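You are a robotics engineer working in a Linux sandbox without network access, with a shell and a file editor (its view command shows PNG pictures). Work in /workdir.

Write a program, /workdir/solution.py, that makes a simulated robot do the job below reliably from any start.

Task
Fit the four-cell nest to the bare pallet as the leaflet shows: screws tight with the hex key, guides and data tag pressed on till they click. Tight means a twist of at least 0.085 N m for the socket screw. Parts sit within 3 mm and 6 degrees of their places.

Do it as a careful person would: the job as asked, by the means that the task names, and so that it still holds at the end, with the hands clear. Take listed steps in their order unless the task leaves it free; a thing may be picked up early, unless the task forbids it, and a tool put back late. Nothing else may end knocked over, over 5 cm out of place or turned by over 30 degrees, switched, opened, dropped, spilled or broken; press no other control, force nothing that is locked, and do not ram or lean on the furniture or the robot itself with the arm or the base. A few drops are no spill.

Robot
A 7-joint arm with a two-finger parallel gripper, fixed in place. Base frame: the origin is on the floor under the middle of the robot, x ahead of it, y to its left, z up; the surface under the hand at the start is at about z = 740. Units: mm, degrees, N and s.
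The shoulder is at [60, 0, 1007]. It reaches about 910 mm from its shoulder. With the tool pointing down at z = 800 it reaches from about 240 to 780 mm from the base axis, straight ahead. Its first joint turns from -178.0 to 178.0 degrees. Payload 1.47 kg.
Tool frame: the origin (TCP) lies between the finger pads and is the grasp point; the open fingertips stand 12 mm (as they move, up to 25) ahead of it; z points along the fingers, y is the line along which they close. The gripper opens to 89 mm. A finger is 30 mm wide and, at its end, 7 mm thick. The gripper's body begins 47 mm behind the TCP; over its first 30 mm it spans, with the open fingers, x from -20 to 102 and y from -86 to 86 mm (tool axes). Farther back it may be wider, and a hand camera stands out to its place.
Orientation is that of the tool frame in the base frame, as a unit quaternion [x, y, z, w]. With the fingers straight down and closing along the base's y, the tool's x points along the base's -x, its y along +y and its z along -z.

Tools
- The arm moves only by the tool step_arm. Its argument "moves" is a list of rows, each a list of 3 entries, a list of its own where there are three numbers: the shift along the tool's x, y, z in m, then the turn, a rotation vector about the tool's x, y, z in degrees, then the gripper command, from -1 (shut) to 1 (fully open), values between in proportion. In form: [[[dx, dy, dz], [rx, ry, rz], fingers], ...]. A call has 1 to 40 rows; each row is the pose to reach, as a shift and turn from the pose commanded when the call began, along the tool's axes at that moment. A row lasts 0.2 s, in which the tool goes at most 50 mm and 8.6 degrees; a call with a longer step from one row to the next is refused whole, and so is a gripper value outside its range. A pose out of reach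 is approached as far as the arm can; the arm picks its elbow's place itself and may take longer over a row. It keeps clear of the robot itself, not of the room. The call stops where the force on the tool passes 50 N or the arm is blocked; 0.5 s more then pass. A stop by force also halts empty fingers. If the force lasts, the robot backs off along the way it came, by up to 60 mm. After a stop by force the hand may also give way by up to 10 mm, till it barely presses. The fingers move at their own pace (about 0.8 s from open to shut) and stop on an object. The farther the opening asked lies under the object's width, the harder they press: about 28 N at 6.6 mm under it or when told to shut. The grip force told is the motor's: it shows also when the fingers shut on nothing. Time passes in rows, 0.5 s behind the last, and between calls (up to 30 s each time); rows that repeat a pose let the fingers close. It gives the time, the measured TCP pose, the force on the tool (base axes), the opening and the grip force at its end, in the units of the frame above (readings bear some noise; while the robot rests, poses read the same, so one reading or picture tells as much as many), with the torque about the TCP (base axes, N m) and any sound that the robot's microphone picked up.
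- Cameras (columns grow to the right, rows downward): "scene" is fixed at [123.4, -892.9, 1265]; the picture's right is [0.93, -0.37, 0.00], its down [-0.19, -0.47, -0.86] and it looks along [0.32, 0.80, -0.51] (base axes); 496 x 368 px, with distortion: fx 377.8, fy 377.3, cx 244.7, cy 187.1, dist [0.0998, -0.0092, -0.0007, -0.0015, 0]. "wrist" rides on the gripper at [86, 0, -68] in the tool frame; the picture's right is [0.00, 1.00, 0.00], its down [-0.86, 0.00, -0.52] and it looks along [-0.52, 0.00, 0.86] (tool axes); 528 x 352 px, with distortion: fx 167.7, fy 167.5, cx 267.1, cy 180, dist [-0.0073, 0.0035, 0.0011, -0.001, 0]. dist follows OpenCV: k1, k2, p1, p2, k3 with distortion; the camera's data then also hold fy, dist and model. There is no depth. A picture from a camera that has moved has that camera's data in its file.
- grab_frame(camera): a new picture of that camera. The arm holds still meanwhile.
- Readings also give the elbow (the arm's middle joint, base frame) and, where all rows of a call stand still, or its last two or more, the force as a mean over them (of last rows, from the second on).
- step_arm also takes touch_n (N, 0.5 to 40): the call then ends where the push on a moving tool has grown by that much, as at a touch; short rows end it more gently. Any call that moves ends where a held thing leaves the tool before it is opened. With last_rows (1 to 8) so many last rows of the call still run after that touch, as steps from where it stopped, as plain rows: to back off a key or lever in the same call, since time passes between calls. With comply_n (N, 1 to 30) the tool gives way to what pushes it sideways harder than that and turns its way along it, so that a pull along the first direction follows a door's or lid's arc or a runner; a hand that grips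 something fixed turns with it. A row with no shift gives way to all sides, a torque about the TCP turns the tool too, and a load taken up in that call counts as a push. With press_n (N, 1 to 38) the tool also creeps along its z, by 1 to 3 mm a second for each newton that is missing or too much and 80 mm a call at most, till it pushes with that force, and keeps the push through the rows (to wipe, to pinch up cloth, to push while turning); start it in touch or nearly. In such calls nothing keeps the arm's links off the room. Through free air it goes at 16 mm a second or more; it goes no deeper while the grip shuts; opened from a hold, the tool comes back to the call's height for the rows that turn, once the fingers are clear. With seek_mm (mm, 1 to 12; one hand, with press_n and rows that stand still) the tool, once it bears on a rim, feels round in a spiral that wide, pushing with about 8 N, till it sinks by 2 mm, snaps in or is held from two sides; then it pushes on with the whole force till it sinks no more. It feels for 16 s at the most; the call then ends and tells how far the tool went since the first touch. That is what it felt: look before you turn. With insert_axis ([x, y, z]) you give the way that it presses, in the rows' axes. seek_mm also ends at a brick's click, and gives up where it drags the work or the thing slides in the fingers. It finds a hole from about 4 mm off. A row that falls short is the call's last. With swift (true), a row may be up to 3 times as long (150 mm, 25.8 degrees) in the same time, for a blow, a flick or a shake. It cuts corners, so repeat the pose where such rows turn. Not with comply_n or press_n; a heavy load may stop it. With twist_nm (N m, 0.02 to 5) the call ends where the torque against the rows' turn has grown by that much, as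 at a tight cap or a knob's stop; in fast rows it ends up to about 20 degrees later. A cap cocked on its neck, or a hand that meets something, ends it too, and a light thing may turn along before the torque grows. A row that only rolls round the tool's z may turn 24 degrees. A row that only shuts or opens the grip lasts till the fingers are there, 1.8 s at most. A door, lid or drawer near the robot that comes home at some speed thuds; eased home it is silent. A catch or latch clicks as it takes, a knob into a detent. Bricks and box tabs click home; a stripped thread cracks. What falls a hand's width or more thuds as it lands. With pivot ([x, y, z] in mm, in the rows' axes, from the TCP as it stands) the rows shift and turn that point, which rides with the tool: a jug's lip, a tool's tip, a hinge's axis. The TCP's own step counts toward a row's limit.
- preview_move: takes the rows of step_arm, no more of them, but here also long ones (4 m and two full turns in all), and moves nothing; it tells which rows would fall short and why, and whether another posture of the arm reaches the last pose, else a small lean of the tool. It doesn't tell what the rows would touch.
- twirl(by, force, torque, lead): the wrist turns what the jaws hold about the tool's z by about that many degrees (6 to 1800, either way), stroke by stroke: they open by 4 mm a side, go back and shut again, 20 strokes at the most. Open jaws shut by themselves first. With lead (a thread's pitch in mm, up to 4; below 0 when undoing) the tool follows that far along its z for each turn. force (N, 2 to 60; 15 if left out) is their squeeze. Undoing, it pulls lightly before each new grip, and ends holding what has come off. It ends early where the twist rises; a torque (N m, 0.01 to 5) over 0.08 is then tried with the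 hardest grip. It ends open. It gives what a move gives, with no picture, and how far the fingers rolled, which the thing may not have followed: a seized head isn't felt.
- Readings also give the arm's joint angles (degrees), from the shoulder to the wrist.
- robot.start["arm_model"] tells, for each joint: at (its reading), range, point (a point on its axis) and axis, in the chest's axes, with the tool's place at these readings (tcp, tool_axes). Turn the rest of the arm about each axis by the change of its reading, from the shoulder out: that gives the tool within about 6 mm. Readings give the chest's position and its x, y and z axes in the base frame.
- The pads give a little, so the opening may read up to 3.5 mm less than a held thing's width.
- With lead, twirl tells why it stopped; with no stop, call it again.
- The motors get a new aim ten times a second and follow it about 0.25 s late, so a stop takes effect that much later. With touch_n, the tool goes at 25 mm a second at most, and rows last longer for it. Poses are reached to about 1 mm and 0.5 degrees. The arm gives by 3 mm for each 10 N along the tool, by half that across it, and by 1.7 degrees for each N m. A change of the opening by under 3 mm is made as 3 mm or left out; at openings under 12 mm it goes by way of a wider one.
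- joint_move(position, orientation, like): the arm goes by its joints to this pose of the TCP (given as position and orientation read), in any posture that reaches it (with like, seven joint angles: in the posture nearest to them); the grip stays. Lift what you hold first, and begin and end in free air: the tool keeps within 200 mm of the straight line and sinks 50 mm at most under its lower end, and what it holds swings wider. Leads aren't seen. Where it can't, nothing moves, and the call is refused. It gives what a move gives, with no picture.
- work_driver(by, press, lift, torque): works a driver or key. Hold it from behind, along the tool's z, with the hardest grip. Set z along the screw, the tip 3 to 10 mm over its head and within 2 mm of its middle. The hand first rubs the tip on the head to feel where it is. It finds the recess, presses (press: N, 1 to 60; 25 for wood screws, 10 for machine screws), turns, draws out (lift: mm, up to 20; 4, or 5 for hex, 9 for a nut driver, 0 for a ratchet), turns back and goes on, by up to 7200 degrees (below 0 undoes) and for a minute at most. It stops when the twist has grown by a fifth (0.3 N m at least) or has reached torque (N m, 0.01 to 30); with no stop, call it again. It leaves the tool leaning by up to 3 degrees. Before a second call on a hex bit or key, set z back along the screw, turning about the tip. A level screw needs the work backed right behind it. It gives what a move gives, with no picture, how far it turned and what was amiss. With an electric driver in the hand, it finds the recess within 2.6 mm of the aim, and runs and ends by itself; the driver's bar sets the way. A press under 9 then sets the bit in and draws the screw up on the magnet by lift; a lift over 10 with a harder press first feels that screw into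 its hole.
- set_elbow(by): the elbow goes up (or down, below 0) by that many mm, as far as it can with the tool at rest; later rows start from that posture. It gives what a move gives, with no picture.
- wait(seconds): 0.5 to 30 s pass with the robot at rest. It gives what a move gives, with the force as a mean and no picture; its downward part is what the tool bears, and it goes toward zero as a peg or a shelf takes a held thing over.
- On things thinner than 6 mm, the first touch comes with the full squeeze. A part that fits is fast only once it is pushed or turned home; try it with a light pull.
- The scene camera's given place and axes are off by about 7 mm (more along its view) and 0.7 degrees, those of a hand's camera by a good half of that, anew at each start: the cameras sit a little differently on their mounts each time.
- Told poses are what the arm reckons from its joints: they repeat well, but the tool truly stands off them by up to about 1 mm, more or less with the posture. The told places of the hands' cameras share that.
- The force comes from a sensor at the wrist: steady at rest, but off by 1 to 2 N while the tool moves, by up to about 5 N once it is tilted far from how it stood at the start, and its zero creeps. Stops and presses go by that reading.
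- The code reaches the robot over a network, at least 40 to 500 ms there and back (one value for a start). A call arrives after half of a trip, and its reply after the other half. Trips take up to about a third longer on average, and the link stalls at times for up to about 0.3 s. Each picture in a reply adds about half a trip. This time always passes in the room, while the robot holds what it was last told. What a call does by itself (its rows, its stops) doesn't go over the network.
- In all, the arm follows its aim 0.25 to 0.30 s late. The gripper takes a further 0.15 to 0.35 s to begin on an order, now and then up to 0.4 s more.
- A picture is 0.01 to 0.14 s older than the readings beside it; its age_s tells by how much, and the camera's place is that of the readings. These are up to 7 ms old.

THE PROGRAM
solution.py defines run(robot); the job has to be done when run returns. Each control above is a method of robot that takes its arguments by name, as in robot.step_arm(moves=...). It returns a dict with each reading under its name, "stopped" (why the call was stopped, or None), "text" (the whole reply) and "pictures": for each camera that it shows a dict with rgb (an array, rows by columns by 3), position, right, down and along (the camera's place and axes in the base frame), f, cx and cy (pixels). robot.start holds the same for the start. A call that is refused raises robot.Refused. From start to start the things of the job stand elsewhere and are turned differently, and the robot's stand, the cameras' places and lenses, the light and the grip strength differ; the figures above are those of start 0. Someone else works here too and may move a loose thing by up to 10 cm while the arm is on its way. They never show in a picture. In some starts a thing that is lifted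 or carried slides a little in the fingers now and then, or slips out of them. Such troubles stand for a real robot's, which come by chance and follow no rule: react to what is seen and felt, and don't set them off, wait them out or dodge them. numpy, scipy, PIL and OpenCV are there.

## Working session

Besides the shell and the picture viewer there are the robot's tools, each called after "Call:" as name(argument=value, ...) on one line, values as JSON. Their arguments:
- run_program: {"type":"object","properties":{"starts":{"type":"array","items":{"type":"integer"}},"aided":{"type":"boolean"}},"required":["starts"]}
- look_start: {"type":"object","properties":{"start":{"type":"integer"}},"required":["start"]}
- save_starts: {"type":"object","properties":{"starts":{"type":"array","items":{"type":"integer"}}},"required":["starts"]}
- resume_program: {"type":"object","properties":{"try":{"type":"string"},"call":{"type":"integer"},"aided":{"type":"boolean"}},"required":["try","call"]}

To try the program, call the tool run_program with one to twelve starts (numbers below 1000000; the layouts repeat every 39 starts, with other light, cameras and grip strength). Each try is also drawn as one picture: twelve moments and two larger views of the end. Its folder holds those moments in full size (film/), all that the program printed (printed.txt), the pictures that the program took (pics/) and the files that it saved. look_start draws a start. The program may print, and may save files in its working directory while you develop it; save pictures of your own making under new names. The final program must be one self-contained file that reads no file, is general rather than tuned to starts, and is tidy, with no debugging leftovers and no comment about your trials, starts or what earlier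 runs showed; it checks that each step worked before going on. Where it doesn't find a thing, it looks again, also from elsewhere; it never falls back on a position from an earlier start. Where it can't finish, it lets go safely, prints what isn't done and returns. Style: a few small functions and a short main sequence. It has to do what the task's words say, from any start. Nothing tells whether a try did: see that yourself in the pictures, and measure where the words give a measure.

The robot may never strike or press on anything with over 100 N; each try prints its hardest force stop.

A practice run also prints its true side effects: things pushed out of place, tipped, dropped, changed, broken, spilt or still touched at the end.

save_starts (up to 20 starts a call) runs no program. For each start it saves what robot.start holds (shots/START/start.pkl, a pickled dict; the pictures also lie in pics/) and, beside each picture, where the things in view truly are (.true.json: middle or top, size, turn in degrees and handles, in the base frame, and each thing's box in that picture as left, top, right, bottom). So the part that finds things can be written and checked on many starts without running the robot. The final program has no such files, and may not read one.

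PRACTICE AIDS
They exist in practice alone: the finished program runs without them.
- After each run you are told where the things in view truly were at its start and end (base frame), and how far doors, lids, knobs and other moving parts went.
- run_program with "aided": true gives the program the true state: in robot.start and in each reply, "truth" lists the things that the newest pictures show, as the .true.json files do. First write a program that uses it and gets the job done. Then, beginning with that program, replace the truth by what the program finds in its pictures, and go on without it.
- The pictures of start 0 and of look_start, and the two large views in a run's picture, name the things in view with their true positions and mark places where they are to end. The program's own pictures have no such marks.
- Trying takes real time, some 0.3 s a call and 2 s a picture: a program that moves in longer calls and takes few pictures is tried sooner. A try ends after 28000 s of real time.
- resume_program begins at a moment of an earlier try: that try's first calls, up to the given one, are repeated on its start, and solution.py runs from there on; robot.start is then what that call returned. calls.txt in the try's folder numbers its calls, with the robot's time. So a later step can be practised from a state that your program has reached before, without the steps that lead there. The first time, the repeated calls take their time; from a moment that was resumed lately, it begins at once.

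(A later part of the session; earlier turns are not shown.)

```bash
cd /workdir && cat src/a_geometry.py src/b_models.py src/c_kinematics.py src/d_camera.py
```

```text
"""Fit the four-cell nest to the bare pallet.

The hand camera is calibrated on the pallet's holes and finds the loose parts. Each part is
grasped so that one turn of the hand brings it to its place; where that is not possible it is
first laid down in a better pose. Lengths are in mm, angles in degrees, poses are 4 x 4 matrices
in the robot's base frame.
"""
import contextlib
import itertools
from dataclasses import dataclass

import cv2
import numpy as np
from scipy.optimize import least_squares
from scipy.spatial.transform import Rotation

X, Y, Z = np.eye(3)


class Trouble(Exception):
    """A step did not work; it may be tried again."""


class Stuck(Exception):
    """A step cannot be done."""


# ---------------------------------------------------------------- geometry

def pose(place=(0, 0, 0), axes=None):
    T = np.eye(4)
    T[:3, 3] = place
    if axes is not None:
        T[:3, :3] = axes
    return T


def turn(rotvec):
    return pose(axes=Rotation.from_rotvec(rotvec, degrees=True).as_matrix())


def nudged(T, step):
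    """T shifted by step[:3] and turned about its own origin by step[3:], in base axes."""
    return pose(T[:3, 3] + step[:3], turn(step[3:6])[:3, :3] @ T[:3, :3])


def raised(T, height):
    return pose((0, 0, height)) @ T


def backed(tool, length):
    """The tool pose moved as nearly upwards as the fingers can slide along what is between them."""
    across = tool[..., :3, 1]
    moved = tool.copy()
    moved[..., :3, 3] += length * unit(Z - across * across[..., 2:])
    return moved


def apply(T, points):
    return np.asarray(points, float) @ T[:3, :3].T + T[:3, 3]


def inverse(T):
    return np.linalg.inv(T)


def unit(v):
    return v / np.linalg.norm(v, axis=-1, keepdims=True)


def distance(a, b):
    return np.linalg.norm(np.subtract(a, b), axis=-1)


def heading(v):
    return np.degrees(np.arctan2(v[..., 1], v[..., 0]))


def angle_between(a, b):
    return np.degrees(np.arccos(np.clip(np.sum(a * b, axis=-1), -1, 1)))


def wrapped(angle):
    return (angle + 180) % 360 - 180


def rotation_between(A, B):
    """The rotation vector, in A's axes, that turns pose A's axes into pose B's."""
    return Rotation.from_matrix(A[:3, :3].T @ B[:3, :3]).as_rotvec(degrees=True)


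def tool_axes(side, tilt=0.0):
    """Fingers down, the camera towards the heading `side`, leaning towards the camera by `tilt`."""
    return turn(Z * side) @ pose(axes=np.diag([1.0, -1.0, -1.0])) @ turn(-Y * tilt)


@dataclass
class Boxes:
    """Oriented boxes: poses (..., n, 4, 4) and half sizes (n, 3)."""
    poses: np.ndarray
    halves: np.ndarray

    @staticmethod
    def of(*extents):
        """From (x0, x1, y0, y1, z0, z1) extents."""
        limits = np.array(extents, float).reshape(-1, 3, 2)
        poses = np.array([pose(middle) for middle in limits.mean(2)]).reshape(-1, 4, 4)
        return Boxes(poses, np.abs(limits[..., 1] - limits[..., 0]) / 2)

    def __add__(self, other):
        return Boxes(np.concatenate([self.poses, other.poses]), np.concatenate([self.halves, other.halves]))

    def at(self, T):
        return Boxes(T[..., None, :, :] @ self.poses, self.halves)

    def grown(self, by):
        return Boxes(self.poses, self.halves + by)

    def above(self, height):
        """Those of the boxes that stand higher."""
        higher = self.poses[:, 2, 3] + np.sum(np.abs(self.poses[:, 2, :3]) * self.halves, 1) > height
        return Boxes(self.poses[higher], self.halves[higher])

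    def gap(self, fixed, enough=30.0):
        """Clearance to the fixed boxes, by separating axes, for each leading index of the poses."""
        lead, count = self.poses.shape[:-3], len(self.halves)
        if len(self.poses) > 150 and lead:
            return np.concatenate([Boxes(self.poses[i:i + 150], self.halves).gap(fixed, enough)
                                   for i in range(0, len(self.poses), 150)])
        poses = self.poses.reshape(-1, 4, 4)
        halves = np.tile(self.halves, (len(poses) // count, 1))
        offsets = np.einsum('abj,bjk->abk', poses[:, None, :3, 3] - fixed.poses[:, :3, 3], fixed.poses[:, :3, :3])
        outside = np.linalg.norm(np.maximum(np.abs(offsets) - fixed.halves, 0), axis=2)
        a, b = np.nonzero(outside - np.linalg.norm(halves, axis=1)[:, None] < enough)
        R = fixed.poses[b, :3, :3].transpose(0, 2, 1) @ poses[a, :3, :3]
        t, ha, hb, Q = offsets[a, b], halves[a], fixed.halves[b], np.abs(R)
        gaps = np.maximum((np.abs(t) - hb - np.einsum('nij,nj->ni', Q, ha)).max(1),
                          (np.abs(np.einsum('ni,nij->nj', t, R)) - ha - np.einsum('ni,nij->nj', hb, Q)).max(1))
        for i, j in itertools.product(range(3), repeat=2):
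            k, l, m, n = (i + 1) % 3, (i + 2) % 3, (j + 1) % 3, (j + 2) % 3
            apart = (np.abs(t[:, l] * R[:, k, j] - t[:, k] * R[:, l, j]) - hb[:, k] * Q[:, l, j]
                     - hb[:, l] * Q[:, k, j] - ha[:, m] * Q[:, i, n] - ha[:, n] * Q[:, i, m])
            norm = np.sqrt(np.maximum(1 - R[:, i, j] ** 2, 1e-9))
            gaps = np.where(norm > 0.05, np.maximum(gaps, apart / norm), gaps)
        least = np.full(len(poses) // count, enough)
        np.minimum.at(least, a // count, gaps)
        return least.reshape(lead)

    def top(self, points):
        """The height of the highest box under each point; the boxes are taken as level."""
        heights = np.full(points.shape[:-1], -np.inf)
        for T, half in zip(self.poses, self.halves):
            inside = (np.abs((points - T[:3, 3])[..., :2] @ T[:2, :2]) <= half[:2]).all(-1)
            heights[inside] = np.maximum(heights[inside], T[2, 3] + half[2])
        return heights

    def ray_hits(self, eye, ends):
        """For each ray from eye to an end: the fraction of its length at which it meets a box."""
        start = np.einsum('bj,bjk->bk', eye - self.poses[:, :3, 3], self.poses[:, :3, :3])
        way = np.einsum('nj,bjk->nbk', ends - eye, self.poses[:, :3, :3])
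        way = np.where(np.abs(way) < 1e-9, 1e-9, way)
        one, other = (-self.halves - start) / way, (self.halves - start) / way
        enter, leave = np.minimum(one, other).max(2), np.maximum(one, other).min(2)
        return np.where((enter < leave) & (enter > 0), enter, np.inf).min(1, initial=np.inf)


# ---------------------------------------------------------------- the hand

FULL_OPENING = 88.9
PAD_HALF_WIDTH = 15.2


def fingertip(opening):
    """How far the fingertips stand ahead of the TCP; they swing on 55 mm links."""
    return np.sqrt(55.0 ** 2 - (opening / 2 - 9) ** 2) - 29.9


def finger_boxes(narrow, wide=None):
    """The room that the fingers take while they move between two openings."""
    wide = narrow if wide is None else wide
    tip = max(fingertip(narrow), fingertip(wide))
    back = min(fingertip(narrow), fingertip(wide))
    extents = []
    for s in (-1, 1):
        extents += [(-PAD_HALF_WIDTH, PAD_HALF_WIDTH, s * narrow / 2, s * (wide / 2 + 7), back - 40, tip),
                    (-11, 11, s * narrow / 2, s * (wide / 2 + 13), back - 40, tip - 8),
                    (-15, 15, s * narrow / 2, s * (wide / 2 + 22), back - 55, tip - 38),
                    (-8, 8, s * 20, s * (wide / 2 + 43), -100, tip - 50)]
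    return Boxes.of(*extents)


PALM = Boxes.of((-23, 23, -52, 52, -75, -46), (-31, 31, -52, 52, -115, -75))
HAND_BODY = (PALM + Boxes.of((-39, 39, -52, 52, -150, -115), (-50, 50, -50, 50, -290, -150),
                             (-57, -30, -22, 22, -118, -79))
             + Boxes.of((-13, 13, -20, 20, -13, 13), (-70, 0, -8, 8, -7, 7)).at(pose((89, 0, -80)) @ turn(-Y * 31)))


def hand_boxes(narrow, wide=None):
    return finger_boxes(narrow, wide) + HAND_BODY


# ---------------------------------------------------------------- the station

# Pallet frame: origin in the middle of its top, x towards the coding holes, the 4 CELLS hole at -y.
BENCH_TOP = 740.0
PALLET_HEIGHT = 30.0
RAIL_HEIGHT = 22.0
SCREW_HOLES = [(108, 45), (-108, 45), (108, -45), (-108, -45)]
POST_HOLES = [(71, 45), (-71, 45), (71, -45), (-71, -45)]
RAIL_PLACES = [(0, 45), (0, -45)]
GUIDE_PLACES = [(0, 85.5), (0, -85.5)]
FOUR_CELL_HOLE = (180, -40)
TAG_STUD = (-180, 0)
PALLET_DOTS = np.array([(x, y, 0, 3) for x, y in SCREW_HOLES] + [(180, y, 0, 4) for y in (-40, 0, 40)], float)
PALLET_BODY = Boxes.of((-219, 219, -120, 120, -30, 0), (-223, 223, -124, 124, -30, -14))
PALLET_PINS = Boxes.of(*[(x - r, x + r, y - r, y + r, 0, top) for x, y, r, top in
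                         [(x, y, 4, 12) for x in (-30, 30) for _, y in RAIL_PLACES]
                         + [(x, y, 3, 10) for x in (-18, 18) for _, y in GUIDE_PLACES] + [(*TAG_STUD, 4, 8)]])

# Rack frame: origin on the bench under the key's stand, axes like the pallet's.
RACK_DOTS = np.array([(x, y, 18, r) for x in (-100, -55) for y, r in ((25, 4.2), (-20, 4.2), (-65, 3.1), (-110, 3.1))]
                     + [(0, -100, 18, 4.2)], float)
RACK_BODY = Boxes.of((-130, 40, -140, 55, 0, 4), (-117.5, -37.5, -127.5, 42.5, 0, 18),
                     (-15, 15, -115, -85, 0, 18), (-15, 15, -15, 15, 0, 40))
KEY_STAND = pose((0, 0, 56)) @ turn(Z * 90)
STAND_DEPTH = 36.0


# Leaflet frame: origin in the middle of the board's lower edge, y backwards.
LEAFLET_BOXES = (Boxes.of((-213, 213, -3, 8, 0, 300)).at(turn(-X * 26.8))
                 + Boxes.of((-213, 213, 0, 196, 0, 6), (-213, 213, 70, 196, 0, 130)))


# ---------------------------------------------------------------- the parts

def block(*profile):
    """The corners of a body with the given (half length, half width, z) sections."""
    return np.array([(s * x, t * y, z) for x, y, z in profile for s in (-1, 1) for t in (-1, 1)], float)


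def turned(*profile):
    """Points on a round body with the given (radius, z) corners."""
    angles = np.radians(np.arange(0, 360, 15))
    return np.array([(r * np.cos(a), r * np.sin(a), z) for r, z in profile for a in angles])


@dataclass(eq=False)
class Kind:
    """A kind of part. Its frame has the origin in the middle, and z up when it is fitted."""
    name: str
    solids: list            # convex pieces
    shown: int              # so many of the pieces have the kind's colour
    colour: object          # a range of hues, BLACK or BEIGE
    mix: tuple              # weights of red, green and blue that make it stand out
    rests: list             # turns that lay it down stably
    seat: float             # the middle's height over the face that it is fitted on
    is_round: bool = True

    def __post_init__(self):
        self.points = np.vstack(self.solids)
        self.boxes = Boxes.of(*[np.c_[s.min(0), s.max(0)].ravel() for s in self.solids])
        self.size = np.ptp(self.points, axis=0).max()
        self.rests = [raised(T, -apply(T, self.points)[:, 2].min()) for T in map(turn, self.rests)]


BLACK, BEIGE = 'black', 'beige'
UPRIGHT, LYING, ON_END, INVERTED = 0 * X, 90 * X, 90 * Y, 180 * X
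RAIL = Kind('rail', [block((122, 14, -11), (122, 14, 11))], 1, BEIGE, (3.5, 0, -3.5), [UPRIGHT, LYING], 11, False)
GUIDE = Kind('side guide', [block((32, 9, -20), (32, 9, 16), (28.3, 5.3, 20))], 1, (97, 112), (-1, 0, 1), [UPRIGHT, LYING, ON_END], 20, False)
TAG = Kind('data tag', [turned((15.5, -8), (16, -7), (16, 6.5), (14.5, 8))], 1, (11, 22), (1, 0, -1), [UPRIGHT, LYING], 8)
PEG = Kind('coding peg', [turned((10, -7), (10, 15), (7.3, 19)), turned((4, -19), (4, -7))], 1, (23, 33), (0, 1, -1),
           [UPRIGHT, LYING, INVERTED], 7)
POST = Kind('stop post', [turned((7.3, -5.5), (8, -4.5), (8, 11.3), (5.7, 16)), turned((4, -16), (4, -6))], 1, (34, 52), (0, 1, -1),
            [UPRIGHT, LYING, INVERTED], 4)
SCREW = Kind('screw', [turned((5, 11), (5, 17)), turned((2.4, -17), (3, -16), (3, 11))], 2, BLACK, (-0.3, -0.4, -0.3),
             [85.5 * X, INVERTED], -11)
KEY = Kind('hex key', [block((36, 5.5, 34), (32.5, 9, 34), (36, 5.5, 49.5), (32.5, 9, 49.5), (33.5, 3, 52), (30, 6.5, 52)),
                       turned((2.0, -52), (2.6, -51), (2.6, 34))], 1, (166, 184), (1, -1, 0), [UPRIGHT, 86 * X], 52, False)
KEY_SHAFT = Kind('shaft', KEY.solids[1:], 1, BLACK, SCREW.mix, [], 52)
KEY_TIP = (0, 0, -52)
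RAIL_DOTS = np.array([(s * x, 0, 11, r) for s in (-1, 1) for x, r in ((108, 3.3), (71, 4), (30, 4))], float)


@dataclass(eq=False)
class Part:
    kind: Kind
    pose: np.ndarray
    match: float = 1.0      # how well the pictures agree with it, from 0 to 1

    @property
    def place(self):
        return self.pose[:3, 3]

    def boxes(self):
        return self.kind.boxes.at(self.pose)

    def is_standing_key(self):
        return self.kind is KEY and self.pose[2, 2] > 0.95


# ---------------------------------------------------------------- kinematics

class Kinematics:
    """The arm's model, for many postures at once."""

    def __init__(self, start):
        model = start['arm_model']
        chest = pose(start['chest position'], np.array(start['chest axes']).T)
        self.zero = np.array(model['at'])
        self.limits = np.array(model['range']) + [4, -4]
        self.points = apply(chest, model['point'])
        self.axes = unit(np.array(model['axis']) @ chest[:3, :3].T)
        self.tool = chest @ pose(model['tcp'], Rotation.from_matrix(np.array(model['tool_axes']).T).as_matrix())
        self.shoulder = self.points[1]

    def forward(self, q):
        """Tool poses, and a point on and the direction of each joint's axis."""
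        T = np.tile(np.eye(4), (len(q), 1, 1))
        points, axes = [], []
        for i, (point, axis) in enumerate(zip(self.points, self.axes)):
            points.append(T[:, :3, :3] @ point + T[:, :3, 3])
            axes.append(T[:, :3, :3] @ axis)
            K = np.cross(np.eye(3), axis)
            angle = np.radians(q[:, i] - self.zero[i])[:, None, None]
            step = np.tile(np.eye(4), (len(q), 1, 1))
            step[:, :3, :3] += np.sin(angle) * K + (1 - np.cos(angle)) * (K @ K)
            step[:, :3, 3] = point - step[:, :3, :3] @ point
            T = T @ step
        return T @ self.tool, np.stack(points, 1), np.stack(axes, 1)

    def solve(self, goals, seeds=None):
        """Elbow-up postures for the goals, and their strain; it is infinite where out of reach."""
        goals = np.reshape(goals, (-1, 4, 4))
        if seeds is None:
            bearing = heading(goals[:, :3, 3] - 200 * goals[:, :3, 2] - self.shoulder)
            seeds = np.tile([0.0, 10, 0, 110, 0, 60, 0], (len(goals), 1))
            seeds[:, 0], seeds[:, 6] = bearing, wrapped(bearing - heading(goals[:, :3, 1]) - 90)
        q = np.array(np.broadcast_to(seeds, (len(goals), 7)))
        for step in range(24):
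            tool, points, axes = self.forward(q)
            spin = Rotation.from_matrix(goals[:, :3, :3] @ tool[:, :3, :3].transpose(0, 2, 1)).as_rotvec()
            error = np.hstack([goals[:, :3, 3] - tool[:, :3, 3], 250 * spin])
            J = np.concatenate([np.cross(axes, tool[:, None, :3, 3] - points), 250 * axes], 2).transpose(0, 2, 1)
            wish = -np.radians(q) * [0, 0, 0.3, 0, 0.05, 0, 0] * (step < 16)
            missing = error - np.einsum('nij,nj->ni', J, wish)
            damped = J @ J.transpose(0, 2, 1) + 100 * np.eye(6)
            change = wish + np.einsum('nij,ni->nj', J, np.linalg.solve(damped, missing[..., None])[..., 0])
            q += np.degrees(change / np.maximum(1, np.abs(change).max(1, keepdims=True) / 0.4))
            q[:, :6] = np.clip(q[:, :6], *self.limits[:6].T)
        q[:, 6] = wrapped(q[:, 6])
        room = np.minimum(q - self.limits[:, 0], self.limits[:, 1] - q).min(1)
        stretch = distance(points[:, 5], self.shoulder)
        strain = np.maximum(0, 1 - room / 20) + np.maximum(0, (stretch - 590) / 40) + np.maximum(0, 1 - np.abs(q[:, 5]) / 15)
        return q, np.where((np.linalg.norm(error, axis=1) < 1) & (room >= 0) & (stretch < 641), strain, np.inf)

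    def wrist_boxes(self, q):
        """Cubes round the wrist and the forearm."""
        points = self.forward(q)[1]
        poses = np.tile(np.eye(4), (len(q), 2, 1, 1))
        poses[:, 0, :3, 3] = points[:, 5]
        poses[:, 1, :3, 3] = 0.65 * points[:, 5] + 0.35 * points[:, 3]
        return Boxes(poses, np.full((2, 3), 55.0))


# ---------------------------------------------------------------- pictures

class View:
    """One picture of the hand camera, with the place that it was taken from."""

    def __init__(self, picture, opening, read_tool):
        self.rgb = picture['rgb'].astype(np.float32)
        self.smooth = cv2.GaussianBlur(self.rgb, (0, 0), 0.55)
        axes = np.array([picture['right'], picture['down'], picture['along']]).T
        self.told = self.camera = pose(picture['position'], Rotation.from_matrix(axes).as_matrix())
        self.focal = np.array([picture['f'], picture.get('fy', picture['f'])])
        self.centre = np.array([picture['cx'], picture['cy']])
        self.distortion = np.array(picture.get('dist', np.zeros(5)), float)
        self.opening, self.read_tool = opening, read_tool
        self.tool = self.hand = None
        self.images = {}

    def locate(self, mount, correction):
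        """Take the told mount of the camera and the correction to it into account."""
        self.camera = self.told @ correction
        self.tool = self.told @ inverse(mount)
        self.hand = (finger_boxes(self.opening) + PALM).grown(1.5).at(self.tool)
        return self

    @property
    def eye(self):
        return self.camera[:3, 3]

    def project(self, points, camera=None):
        camera = self.camera if camera is None else camera
        local = (points - camera[:3, 3]) @ camera[:3, :3]
        x, y = np.moveaxis(np.clip(local[..., :2] / np.maximum(local[..., 2:], 1e-3), -3, 3), -1, 0)
        k1, k2, p1, p2, k3 = self.distortion
        r = x * x + y * y
        gain = 1 + r * (k1 + r * (k2 + r * k3))
        bent = [x * gain + 2 * p1 * x * y + p2 * (r + 2 * x * x), y * gain + p1 * (r + 2 * y * y) + 2 * p2 * x * y]
        return np.stack(bent, -1) * self.focal + self.centre

    def rays(self, pixels):
        K = np.array([[self.focal[0], 0, self.centre[0]], [0, self.focal[1], self.centre[1]], [0, 0, 1]])
        flat = cv2.undistortPoints(np.reshape(pixels, (-1, 1, 2)).astype(float), K, self.distortion)[:, 0]
        return unit(np.c_[flat, np.ones(len(flat))]) @ self.camera[:3, :3].T

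    def on_level(self, pixels, height):
        rays = self.rays(pixels)
        return self.eye + rays * ((height - self.eye[2]) / np.minimum(rays[:, 2], -1e-3))[:, None]

    def shows(self, points, obstacles=None):
        """Which points are inside the picture, and hidden by neither the hand nor the obstacles."""
        pixels = self.project(points)
        inside = (pixels > 2).all(1) & (pixels < np.array(self.rgb.shape[1::-1]) - 3).all(1)
        blockers = self.hand if obstacles is None else self.hand + obstacles
        return inside & (blockers.ray_hits(self.eye, points) > 0.995)

    def image(self, mix):
        """A weighted sum of the colour channels."""
        if mix not in self.images:
            self.images[mix] = self.smooth @ np.float32(mix)
        return self.images[mix]

    def mask(self, colour):
        """Where the picture has the colour. Black and beige are judged against the rest of the picture."""
        if colour not in self.images:
            grey = self.image(GREY)
            if colour == BLACK:
                found = grey < 0.55 * cv2.morphologyEx(grey, cv2.MORPH_CLOSE, np.ones((21, 21)))
            elif colour == BEIGE:
                warmth = np.log(self.smooth + 8) @ (1, 0, -1)
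                found = (np.abs(warmth - np.median(warmth) - 0.23) < 0.12) & (grey > 70)
            else:
                hue, strength, light = cv2.split(cv2.cvtColor(self.smooth / 255, cv2.COLOR_RGB2HSV))
                found = ((hue / 2 - colour[0]) % 180 < colour[1] - colour[0] + 1) & (strength > 0.4) & (light > 0.15)
            self.images[colour] = np.pad(np.float32(found[1:-1, 1:-1]), 1)
        return self.images[colour]


GREY = (1 / 3, 1 / 3, 1 / 3)


def sample(image, pixels, method=cv2.INTER_LINEAR):
    """The image's values at a two-dimensional array of pixel positions."""
    return cv2.remap(image, pixels.astype(np.float32), None, method, borderMode=cv2.BORDER_REPLICATE)


def measure_dot(view, frame, dot, search):
    """The pixel at the middle of a dark hole that is expected at dot = (x, y, z, radius), or None."""
    radius, cell = dot[3], 0.4
    ticks = np.arange(-(search + radius + 4), search + radius + 4, cell)
    grid = np.stack([*np.meshgrid(ticks, ticks), np.zeros((len(ticks),) * 2)], -1)
    patch = sample(view.image(GREY), view.project(apply(frame, grid + dot[:3])), cv2.INTER_CUBIC)
    smooth = cv2.GaussianBlur(patch, (0, 0), radius / 2 / cell)
    middle = grid.reshape(-1, 3)[np.where(distance(grid, 0) < search, smooth, np.inf).argmin()]
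    for _ in range(3):
        r = distance(grid, middle)
        ring = (r > radius + 2.5) & (r < radius + 4)
        terms = grid + Z
        darkness = 1 - patch / np.maximum(terms @ np.linalg.lstsq(terms[ring], patch[ring], rcond=None)[0], 1)
        depth = np.percentile(darkness[r < radius], 80)
        if depth < 0.25 or darkness[ring].std() > 0.12 * depth:
            return None
        weight = np.clip((darkness / depth - 0.15) / 0.6, 0, 1) * (r < radius + 2.5)
        middle = np.tensordot(weight, grid, 2) / weight.sum()
    if abs(np.sqrt(weight.sum() / np.pi) * cell - radius) > 1.0:
        return None
    return view.project(apply(frame, dot[:3] + middle))


def measure_dots(view, frame, dots, search=3.0, obstacles=None):
    """The holes of a pattern that the view shows: their places in the frame, and their pixels."""
    shown = view.shows(apply(frame, dots[:, :3] + Z), obstacles)
    pairs = [(dot[:3], measure_dot(view, frame, dot, search)) for dot in dots[shown]]
    pairs = [pair for pair in pairs if pair[1] is not None]
    return np.reshape([p[0] for p in pairs], (-1, 3)), np.reshape([p[1] for p in pairs], (-1, 2))


def dark_spots(view, height):
    """Places on a level where the picture has a small dark spot on a lighter ground."""
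    grey = view.image(GREY)
    ground = cv2.morphologyEx(grey, cv2.MORPH_CLOSE, cv2.getStructuringElement(cv2.MORPH_ELLIPSE, (13, 13)))
    _, _, stats, middles = cv2.connectedComponentsWithStats(((grey < 0.7 * ground) & (ground > 70)).astype(np.uint8))
    middles = middles[1:][stats[1:, 2:4].max(1) < 16]
    if not len(middles):
        return np.zeros((0, 3))
    places = view.on_level(middles, height)
    return places[distance(places, view.eye) < 700]


def aligned(view, frame, dots, reach=25.0):
    """The frame, shifted so that as many of its holes as possible fall on the view's dark spots."""
    places = apply(frame, dots[:, :3])
    shifts = (dark_spots(view, places[0, 2])[:, None] - places).reshape(-1, 3)
    shifts = shifts[distance(shifts, 0) < reach]
    agree = distance(shifts[:, None], shifts) < 3.5
    if agree.sum(1).max(initial=0) < 3:
        return frame
    return pose(shifts[agree[agree.sum(1).argmax()]].mean(0)) @ frame


def find_pattern(spots, dots, height, spare, tolerance=4.0):
    """The level frame, at that height, that lays the pattern on the spots with few holes to spare."""
    model, found = dots[:, 0] + 1j * dots[:, 1], spots[:, 0] + 1j * spots[:, 1]
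    best, best_cost = None, np.inf
    pairs = sorted(itertools.combinations(range(len(model)), 2), key=lambda p: -abs(model[p[0]] - model[p[1]]))
    for i, j in pairs[:10]:
        spans = found[None] - found[:, None]
        a, b = np.nonzero(np.abs(np.abs(spans) / abs(model[j] - model[i]) - 1) < 0.04)
        laid = found[a, None] + (spans[a, b] / (model[j] - model[i]))[:, None] * (model - model[i])
        for guess in laid:
            misses = np.abs(guess[:, None] - found)
            near = misses.min(1) < tolerance
            cost = np.minimum(misses.min(1), tolerance).sum() + tolerance * (~near).sum()
            if (~near).sum() <= spare and cost < best_cost:
                best, best_cost = (model[near], found[misses.argmin(1)[near]]), cost
    if best is None:
        return None
    spin = np.angle(np.vdot(best[0] - best[0].mean(), best[1] - best[1].mean()))
    origin = best[1].mean() - np.exp(1j * spin) * best[0].mean()
    return pose((origin.real, origin.imag, height)) @ turn(Z * np.degrees(spin))
```

```bash
cd /workdir && cat src/e_finding.py src/f_arm.py
```

```text
# ---------------------------------------------------------------- finding parts in pictures

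CELL = 2.0
TUMBLES = Rotation.random(3000, random_state=0).as_matrix()
EDGE_BIAS = 0.25    # pixels by which blur makes a part look smaller


def yielding(shifts=(), turns=(), lever=0 * Z):
    """The stiffness of a part that can shift along some axes and turn about others, lever away from its middle."""
    motions = np.array([4 * np.r_[axis, 0, 0, 0] for axis in shifts]
                       + [7 * np.r_[np.radians(np.cross(lever, axis)), axis] for axis in turns])
    return inverse(motions.T @ motions + 1e-5 * np.eye(6))


FREE = yielding((X, Y, Z), (X, Y, Z))
RESTING = yielding((X, Y), (Z,))


def outline(view, kind, T, obstacles, count=48):
    """The visible points of the part's outline, and the outline's normals there in the picture."""
    hulls, points, normals = [], [], []
    for solid in kind.solids[:kind.shown]:
        corners = apply(T, solid)
        pixels = np.float32(view.project(corners))
        order = cv2.convexHull(pixels, returnPoints=False)[:, 0]
        after = np.roll(order, -1)
        sides = pixels[after] - pixels[order]
        ends = np.cumsum(distance(sides, 0) + 1e-6)
        along = (np.arange(count) + 0.5) / count * ends[-1]
        i = np.searchsorted(ends, along)
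        back = ((ends[i] - along) / (distance(sides[i], 0) + 1e-6))[:, None]
        points.append(back * corners[order[i]] + (1 - back) * corners[after[i]])
        normals.append(unit(sides[i] + 1e-9) @ [[0, -1], [1, 0]])
        hulls.append(pixels[order])
    points, normals = np.vstack(points), np.vstack(normals)
    keep = view.shows(points + 1.5 * unit(view.eye - T[:3, 3]) + Z, obstacles)
    if len(hulls) > 1:
        beside = view.project(points) + normals
        keep &= [all(cv2.pointPolygonTest(hull, tuple(p), False) < 0 for hull in hulls) for p in beside]
    return points[keep], normals[keep]


def edges(view, kind, T, obstacles, reach):
    """Along the outline: how it moves with the pose, how far off the picture's edge is, and how clear that is."""
    points, normals = outline(view, kind, T, obstacles)
    if kind is KEY_SHAFT and len(points) < 16:
        points, normals = outline(view, kind, T, obstacles, 200)
    if len(points) < 12:
        return np.zeros((0, 6)), np.zeros(0), np.zeros(0), np.zeros(0)
    pixels = view.project(points)
    slopes = np.stack([np.sum((view.project(points + axis) - pixels) * normals, 1) for axis in (X, Y, Z)], 1)
    scale = np.median(distance(slopes, 0))
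    span = max(2.0, reach * scale)
    steps = np.arange(-np.ceil(span) - 2, np.ceil(span) + 2.1, 0.5)
    profile = sample(view.smooth, pixels[:, None] + steps[:, None] * normals[:, None], cv2.INTER_CUBIC).clip(0)
    likeness = np.log(profile + 8) @ kind.mix
    leaves = np.clip((likeness[:, :-6] - likeness[:, 6:] - 0.1) / 0.25, 0, 1)
    change, steps = distance(profile[:, 2:-4], profile[:, 4:-2]), steps[3:-3] + EDGE_BIAS
    best = (leaves * change * np.exp(-0.5 * (steps / span) ** 2))[:, 1:-1].argmax(1) + 1
    before, peak, after = (change[np.arange(len(best)), best + k] for k in (-1, 0, 1))
    offsets = steps[best] + np.clip(0.25 * (before - after) / np.minimum(before - 2 * peak + after, -1e-9), -0.5, 0.5)
    clear = leaves[np.arange(len(best)), best]
    motion = np.hstack([slopes, np.radians(np.cross(points - T[:3, 3], slopes))])
    return motion, offsets, clear, np.exp(-(offsets / (0.5 + 0.7 * scale)) ** 2)


def fit_outline(kind, T, views, obstacles, stiffness, reaches=(6, 4, 3, 2, 1.5)):
    """The part whose outline lies best on the pictures' edges, starting from the pose T."""
    for reach in reaches:
        found = [edges(view, kind, T, obstacles, reach) for view in views]
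        if kind is KEY:
            handle = Boxes(KEY.boxes.poses[:1], KEY.boxes.halves[:1]).at(T)
            found += [edges(view, KEY_SHAFT, T, obstacles + handle, reach) for view in views]
        motion, offsets, clear, near = map(np.concatenate, zip(*found))
        step = np.zeros(6)
        for _ in range(3):
            weighted = motion.T * (clear / (1 + ((offsets - motion @ step) / (0.4 * reach)) ** 2))
            step = np.linalg.solve(weighted @ motion + stiffness, weighted @ offsets)
        T = nudged(T, step)
    return Part(kind, T, np.sum(clear * near) / (len(near) + 6))


def best_views(views, kind, T, obstacles, count=4):
    """The views that show most of the part from nearest by."""
    worth = [len(outline(view, kind, T, obstacles)[0]) / distance(view.eye, T[:3, 3]) for view in views]
    return [views[i] for i in np.argsort(worth)[::-1][:count]]


def agreement(kind, views, points, obstacles):
    """For a map of points: the share of the views that see the kind's colour there."""
    votes = np.array([sample(view.mask(kind.colour), view.project(points)) for view in views])
    likely = votes.sum(0) > 0.5
    shown = np.array([view.shows(points[likely], obstacles) for view in views])
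    share = np.zeros(likely.shape, np.float32)
    share[likely] = (votes[:, likely] * shown).sum(0) / (shown.sum(0) + 0.3)
    return share


def footprint(kind, T):
    """A filter that answers 1 to the part's shape from above, and less to larger shapes."""
    middle = int(kind.size * 0.7 / CELL) + 5
    inside = np.zeros((2 * middle + 1,) * 2, np.uint8)
    for solid in kind.solids[:kind.shown]:
        corners = apply(T, solid)[:, :2]
        corners = ((corners - unit(corners - corners.mean(0))) / CELL + middle) * 16
        cv2.fillConvexPoly(inside, cv2.convexHull(np.int32(corners)), 1, shift=4)
    ring = cv2.dilate(inside, np.ones((7, 7))) - cv2.dilate(inside, np.ones((3, 3)))
    return np.float32(inside / inside.sum() - 0.6 * ring / ring.sum())


def grounded(part, supports, obstacles):
    """The part, without any match where it would hang in the air or be sunk into its support."""
    may_be_in_hole = part.pose[2, 2] > 0.85
    points = apply(part.pose, part.kind.solids[0] if may_be_in_hole else part.kind.points)
    sunk = (supports.grown([-2.5, -2.5, 0]).top(points) - points[:, 2]).max()
    possible = sunk < 2.5 and part.boxes().gap(obstacles) < 3.5
    return Part(part.kind, raised(part.pose, max(0.0, sunk)), part.match * possible)


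def settle(kind, guesses, views, supports, obstacles):
    """The best fit from resting poses; a leaning pose is taken only where it is clearly better."""
    views = best_views(views, kind, guesses[0], obstacles)
    fits = sorted((fit_outline(kind, T, views, obstacles, RESTING) for T in guesses), key=lambda part: -part.match)
    if fits[0].match > 0.3 and len(views) > 1:
        for part in fits[:2]:
            fits.append(fit_outline(kind, part.pose, views, obstacles, FREE, (4, 3, 2, 1.5, 1.5)))
            fits[-1].match -= 0.06
    return max((grounded(part, supports, obstacles) for part in fits), key=lambda part: part.match)


def bridging(T, obstacles):
    """A rail's level pose T, pitched and raised so that it rests on whatever is under it."""
    along, slopes = np.linspace(-120, 120, 61), np.linspace(-0.4, 0.4, 81)
    heights = obstacles.top(T[:3, 3] + np.outer(along, T[:3, 0]))
    lifts = (heights - np.outer(slopes, along)).max(1)
    i = (lifts + np.abs(slopes)).argmin()
    pitch = np.cross(T[:3, 0], Z) * np.degrees(np.arctan(slopes[i]))
    return nudged(T, np.r_[0, 0, lifts[i] - apply(T, RAIL.points)[:, 2].min(), pitch])


def find_resting(kind, count, views, ground, supports, obstacles):
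    """Parts of a kind that rest on the ground, a map of points in rows along y and columns along x."""
    frame = turn(Z * heading(ground[0, 1] - ground[0, 0]))
    share = agreement(kind, views, ground + Z * (4 if kind is SCREW else 13), obstacles)
    yaws = range(0, 180, 3) if kind is RAIL else range(0, 360, 15)
    laid = [[turn(Z * yaw) @ rest for yaw in ([0] if kind.is_round and abs(rest[2, 2]) > 0.9 else yaws)] for rest in kind.rests]
    answers = [np.array([cv2.filter2D(share, -1, footprint(kind, T)) for T in poses]) for poses in laid]
    best = np.max([answer.max(0) for answer in answers], 0)
    parts = []
    for _ in range(count + 8):
        if best.max() < 0.3 or sum(part.match > 0.65 for part in parts) >= count:
            break
        away = distance(ground[..., :2], ground.reshape(-1, 3)[best.argmax(), :2])
        near = away < 0.4 * kind.size
        guesses = []
        for poses, answer in zip(laid, answers):
            i, j = np.unravel_index(answer[:, near].argmax(), (len(poses), near.sum()))
            guess, reverse = (pose(ground[near][j]) @ frame @ poses[k] for k in (i, i - len(poses) // 2))
            guesses += [bridging(guess, obstacles)] if kind is RAIL else [guess, reverse][:len(poses)]
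        part = settle(kind, guesses, views, supports, obstacles)
        best[away < 0.3 * kind.size] = 0
        if part.match > 0.45 and all(part.boxes().gap(other.boxes()) > -4 for other in parts):
            parts.append(part)
            covered = cv2.convexHull(np.int32(apply(inverse(pose(ground[0, 0]) @ frame) @ part.pose, kind.points)[:, :2] / CELL))
            covered = cv2.dilate(cv2.fillConvexPoly(np.zeros(best.shape), covered, 1), np.ones((5, 5))) > 0
            for answer in answers + [best]:
                answer[..., covered] = 0
    return parts


def sightings(kind, views):
    """Places where lines of sight to patches of the kind's colour meet."""
    lines, places = [], [np.zeros((0, 3))]
    for view in views:
        _, _, stats, middles = cv2.connectedComponentsWithStats(np.uint8(view.mask(kind.colour)))
        lines.append((view.eye, view.rays(middles[stats[:, 4] > 30])))
    for (eye, ours), (other_eye, theirs) in itertools.combinations(lines, 2):
        normals = np.cross(ours[:, None], theirs)
        spread = distance(normals, 0) + 1e-9
        along = np.sum(np.cross(other_eye - eye, theirs) * normals, -1) / spread ** 2
        meet = (np.abs(normals @ (other_eye - eye)) < 6 * spread) & (spread > 0.2) & (np.abs(along - 250) < 200)
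        places.append((eye + along[..., None] * ours[:, None])[meet])
    return np.vstack(places)


def attitudes(kind, place, views, obstacles):
    """Poses at any angle that cover the patches of colour round a place, the best first, and the share covered."""
    coloured = np.vstack(kind.solids[:kind.shown])
    middle = coloured.mean(0)
    probes = [(kind.colour, 0.75 * (coloured[::len(coloured) // 40 + 1] - middle))]
    if kind is KEY:
        probes.append((BLACK, np.linspace(KEY_TIP, 25 * Z, 12) - middle))
    cover = 0
    for colour, points in probes:
        points = place + points @ TUMBLES.transpose(0, 2, 1)
        cover += np.mean([sample(cv2.blur(view.mask(colour), (3, 3)), view.project(points)) for view in views], (0, 2))
    best = cover.argsort()[::-1][:60]
    return [pose(place, R) @ pose(-middle) for R in TUMBLES[best]], cover.max() / len(probes)


def find_leaning(kind, known, views, ground, supports, obstacles):
    """Parts of a kind that lie at any angle, away from the known ones."""
    places = sightings(kind, views)
    places = places[[distance(ground[::8, ::8], place).min() < 100 for place in places]]
    places = places[np.abs(places[:, 2] - supports.top(places) - 45) < 50]
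    places = places[agreement(kind, views, places[None], obstacles)[0] > 0.6] if len(places) else places
    found, parts = [], []
    for place in places:
        if all(distance(place, other) > 5 for other in [part.place for part in known] + [other for other, *_ in found]):
            near = [view for view in sorted(views, key=lambda view: distance(view.eye, place))
                    if view.shows(place[None] + 3 * Z, obstacles)[0]][:3]
            if len(near) > 1 and len(found) < 40:
                found.append((place, near, *attitudes(kind, place, near, obstacles)))
    for _, near, poses, cover in sorted(found, key=lambda entry: -entry[3])[:4]:
        guesses = []
        for T in poses if cover > 0.55 else []:
            if all(angle_between(T[:3, 2], other[:3, 2]) > 25 for other in guesses):
                guesses.append(T)
        fits = [fit_outline(kind, T, near, obstacles, FREE, (8, 6, 4, 3, 2, 1.5)) for T in guesses[:5]]
        parts += [grounded(Part(kind, part.pose, part.match - 0.1), supports, obstacles) for part in fits]
    return parts


def find_coloured(kind, count, views, ground, supports, obstacles):
    """The count best parts of a kind, at most."""
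    parts = find_resting(kind, count, views, ground, supports, obstacles)
    sure = [part for part in parts if part.match > 0.7]
    if len(sure) < count and kind is not RAIL:
        parts += find_leaning(kind, sure, views, ground, supports, obstacles)
    best = []
    for part in sorted(parts, key=lambda part: -part.match):
        if part.match > 0.45 and all(part.boxes().gap(other.boxes()) > -4 for other in best):
            best.append(part)
    return best[:count]


def fit_rail(T, views, obstacles):
    """The rail whose holes lie best on those in the pictures, starting from the pose T."""
    for search in (8.0, 3.0):
        seen = [(view, *measure_dots(view, T, RAIL_DOTS, search, obstacles)) for view in views]

        def misfit(step):
            errors = [(view.project(apply(nudged(T, step), points)) - pixels).ravel() for view, points, pixels in seen]
            return np.concatenate(errors + [step * [0.01, 0.01, 0.1, 0.3, 0.3, 0.01]])

        fit = least_squares(misfit, np.zeros(6), loss='soft_l1', f_scale=0.4)
        T = nudged(T, fit.x)
    holes = {tuple(point) for _, points, _ in seen for point in points}
    return Part(RAIL, T, len(holes) / 6 * (np.median(np.abs(fit.fun)) < 0.7))


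def find_rails(known, views, levels, obstacles):
    """The rails, other than the known ones, that lie on one of the levels."""
    rails = list(known)
    for level, view in itertools.product(levels, views):
        spots = dark_spots(view, level + RAIL_HEIGHT)
        while len(rails) < len(RAIL_PLACES):
            for rail in rails:
                spots = spots[np.abs(apply(inverse(rail.pose), spots)[:, :2] / [130, 20]).max(1) > 1]
            T = find_pattern(spots, RAIL_DOTS, level + RAIL.seat, spare=1, tolerance=2.5)
            rail = None if T is None else fit_rail(T, best_views(views, RAIL, T, obstacles), obstacles)
            if rail is None or rail.match < 0.8 or any(rail.boxes().gap(other.boxes()) < -3 for other in rails):
                break
            rails.append(rail)
    return rails[len(known):]


def find_leaflet(views, ground):
    """The leaflet's pose, from where its lower edge ends the green mat."""
    green = np.zeros(ground.shape[:2], np.float32)
    for view in views:
        light = view.image(GREY)
        mat = np.pad(np.float32((view.image((-1, 1, 0)) > 0.13 * light) & (light > 40))[1:-1, 1:-1], 1)
        green = np.maximum(green, sample(mat, view.project(ground)))
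    middle = 130
    x, y = np.meshgrid(*[np.arange(-middle, middle + 1) * CELL] * 2)
    best = (0, None)
    for yaw in np.arange(-25, 25.1, 0.5):
        along, back = np.moveaxis(np.stack([x, y], -1) @ turn(Z * yaw)[:2, :2], -1, 0)
        depth = np.minimum(210 - np.abs(along), back)
        rim = np.float32(-np.sign(depth) * (np.abs(depth) < 10) * (back < 60))
        answer = cv2.filter2D(green, -1, 2 * rim / np.abs(rim).sum())
        if answer.max() > best[0]:
            place = ground.reshape(-1, 3)[answer.argmax()]
            best = (answer.max(), pose(place) @ turn(Z * (yaw + heading(ground[0, 1] - ground[0, 0]))))
    return best[1] if best[0] > 0.55 else None


# ---------------------------------------------------------------- moving the arm

GIVE = 0.3      # mm by which the arm gives to each newton along the tool
DETOURS = [apply(turn(Z * side), (aside, 0, up)) for up in (50, 110, 180, 260)
           for aside, side in [(0, 0)] + [(up * 0.7, side) for side in range(0, 360, 60)]]


class Dropped(Trouble):
    """The held thing has left the fingers."""


class Refused(Trouble):
    """The robot would not make a move."""


class Arm:
    """The robot, moved by poses in the base frame."""

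    def __init__(self, robot):
        self.robot = robot
        self.model = Kinematics(robot.start)
        self.clicks = 0
        self.take(robot.start)
        self.aim = self.tool
        self.opening = FULL_OPENING
        self.load = None        # the held part, with its pose in the tool's frame
        self.held_width = 0.0
        self.mount = inverse(self.tool) @ View(robot.start['pictures']['wrist'], self.width, self.tool).told
        self.correction = np.eye(4)

    def take(self, reply):
        self.tool = pose(reply['position'], Rotation.from_quat(reply['orientation']).as_matrix())
        self.joints = np.array(reply['joint angles'], float)
        self.width = reply['width']
        self.force = np.array(reply['wrist_force'], float)
        self.twist = reply['moment'][2]
        self.clicks += any(line.startswith('heard') and ('snap' in line or 'click' in line) for line in reply['text'].split('\n'))
        return reply['stopped']

    def call(self, control, **arguments):
        """Run one of the robot's controls; returns why it stopped, or None."""
        try:
            stopped = self.take(getattr(self.robot, control)(**arguments))
        except self.robot.Refused as refusal:
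            raise Refused(f'{control} was refused: {refusal}') from None
        if stopped:
            self.aim = self.tool
        if self.load is not None and self.width < self.held_width - 3:
            self.load = None
            raise Dropped('it slipped out of the fingers')
        return stopped

    def row(self, goal):
        return [(apply(inverse(self.aim), goal[:3, 3]) / 1000).tolist(), rotation_between(self.aim, goal).tolist(),
                float(np.clip(2 * self.opening / FULL_OPENING - 1, -1, 1))]

    def rows(self, goals, stride):
        rows, last = [], self.aim
        for goal in goals:
            spin = rotation_between(last, goal)
            count = int(max(distance(goal[:3, 3], last[:3, 3]) / stride, np.linalg.norm(spin) / 8)) + 1
            for part in np.arange(1, count + 1) / count:
                place = last[:3, 3] + part * (goal[:3, 3] - last[:3, 3])
                rows.append(self.row(pose(place, (last @ turn(spin * part))[:3, :3])))
            last = goal
        return rows

    def move(self, *goals, stride=40.0, touch=None):
        """Go through the goals on straight lines. Returns False where it stopped at a touch."""
        rows = self.rows(goals, stride)
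        self.aim = goals[-1]
        stopped = self.call('step_arm', moves=rows, **({'touch_n': touch} if touch else {}))
        if stopped and 'as much as was asked' not in stopped:
            raise Trouble(f'the arm stopped: {stopped}')
        return not stopped

    def rise(self, height, stride=40.0):
        self.move(raised(self.aim, height), stride=stride)

    def grip(self, opening):
        self.opening = opening
        self.call('step_arm', moves=[self.row(self.aim)])

    def press(self, force, seconds=1.0, **options):
        self.rub([self.aim] * round(seconds * 5), force, **options)

    def rub(self, tools, force, **options):
        """Go through the tool poses, one a row, while pushing straight down with a force."""
        stopped = self.call('step_arm', moves=[self.row(tool) for tool in tools], press_n=force,
                            insert_axis=(-Z @ self.aim[:3, :3]).tolist(), **options)
        if stopped or 'seek_mm' in options:
            self.aim = self.tool
        else:
            self.aim = raised(tools[-1], self.tool[2, 3] - GIVE * force - tools[-1][2, 3])
        return stopped

    def look(self):
        picture = self.robot.grab_frame(camera='wrist')['pictures']['wrist']
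        return View(picture, self.width, self.tool).locate(self.mount, self.correction)

    def body(self):
        hand = hand_boxes(self.width)
        return hand if self.load is None else hand + self.load.boxes()

    def clearance(self, q, obstacles):
        """How far hand, load and wrist keep from the obstacles in each posture."""
        return np.minimum(self.body().at(self.model.forward(q)[0]).gap(obstacles),
                          self.model.wrist_boxes(q).gap(obstacles))

    def free_above(self, tool, joints, obstacles):
        """How far straight above the tool pose the hand has room to swing, and the posture there."""
        heights = np.arange(0, 121, 10.0)
        q, strain = self.model.solve([raised(tool, height) for height in heights], joints)
        q[0], strain[0] = joints, 0
        room = self.clearance(q, obstacles)
        open_way = np.logical_and.accumulate(np.isfinite(strain) & (room > min(room[0], 2) - 1))
        i = np.where(open_way, np.minimum(room, 12) - heights / 100, -np.inf).argmax()
        return heights[i], q[i]

    def route(self, joints, obstacles):
        """Postures that lead to the given one, round the obstacles."""
        ends = np.array([self.joints, joints])
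        margin = min(16.0, self.clearance(ends, obstacles).min() - 3)

        def is_clear(a, b):
            return self.clearance(np.linspace(a, b, int(np.abs(b - a).max() / 3) + 4), obstacles).min() >= margin

        if is_clear(*ends):
            return [joints]
        detours = []
        for end, tool in zip(ends, self.model.forward(ends)[0]):
            q, strain = self.model.solve([pose(shift) @ tool for shift in DETOURS], end)
            detours.append([(0, end)] + [(np.linalg.norm(shift) + 40 * cost, stop) for shift, stop, cost
                                         in zip(DETOURS, q, strain) if np.isfinite(cost) and is_clear(end, stop)])
        for (first, a), (second, b) in sorted(itertools.product(*detours), key=lambda way: way[0][0] + way[1][0])[:300]:
            if is_clear(a, b):
                return [stop for length, stop in ((first, a), (second, b)) if length] + [joints]
        raise Trouble('there is no clear way')

    def swing(self, joints, goal=None):
        """Go by the joints, in halves where the tool would swing far out or sink."""
        tools = self.model.forward(np.linspace(self.joints, joints, 13))[0]
        places = tools[:, :3, 3]
        if (distance(places, np.linspace(places[0], places[-1], 13)).max() > 120
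                or places[:, 2].min() < places[[0, -1], 2].min() - 30):
            self.swing((self.joints + joints) / 2)
            return self.swing(joints, goal)
        self.aim = tools[-1] if goal is None else goal
        try:
            stopped = self.call('joint_move', position=self.aim[:3, 3].tolist(), like=joints.tolist(),
                                orientation=Rotation.from_matrix(self.aim[:3, :3]).as_quat().tolist())
        except Refused:
            self.aim = self.tool
            if np.abs(joints - self.joints).max() < 20:
                raise
            self.swing((self.joints + joints) / 2)
            return self.swing(joints, goal)
        if stopped:
            raise Trouble(f'the arm stopped: {stopped}')

    def travel(self, goal, obstacles, joints=None):
        if joints is None:
            (joints,), (strain,) = self.model.solve(goal)
            if not np.isfinite(strain):
                raise Trouble('the pose is out of reach')
        departure, _ = self.free_above(self.aim, self.joints, obstacles)
        if departure > 0:
            self.rise(departure, stride=20)
        arrival, joints = self.free_above(goal, joints, obstacles)
        *over, _ = self.route(joints, obstacles)
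        for stop in over:
            self.swing(stop)
        self.swing(joints, raised(goal, arrival))
        if arrival > 0:
            self.move(goal, stride=20)
```

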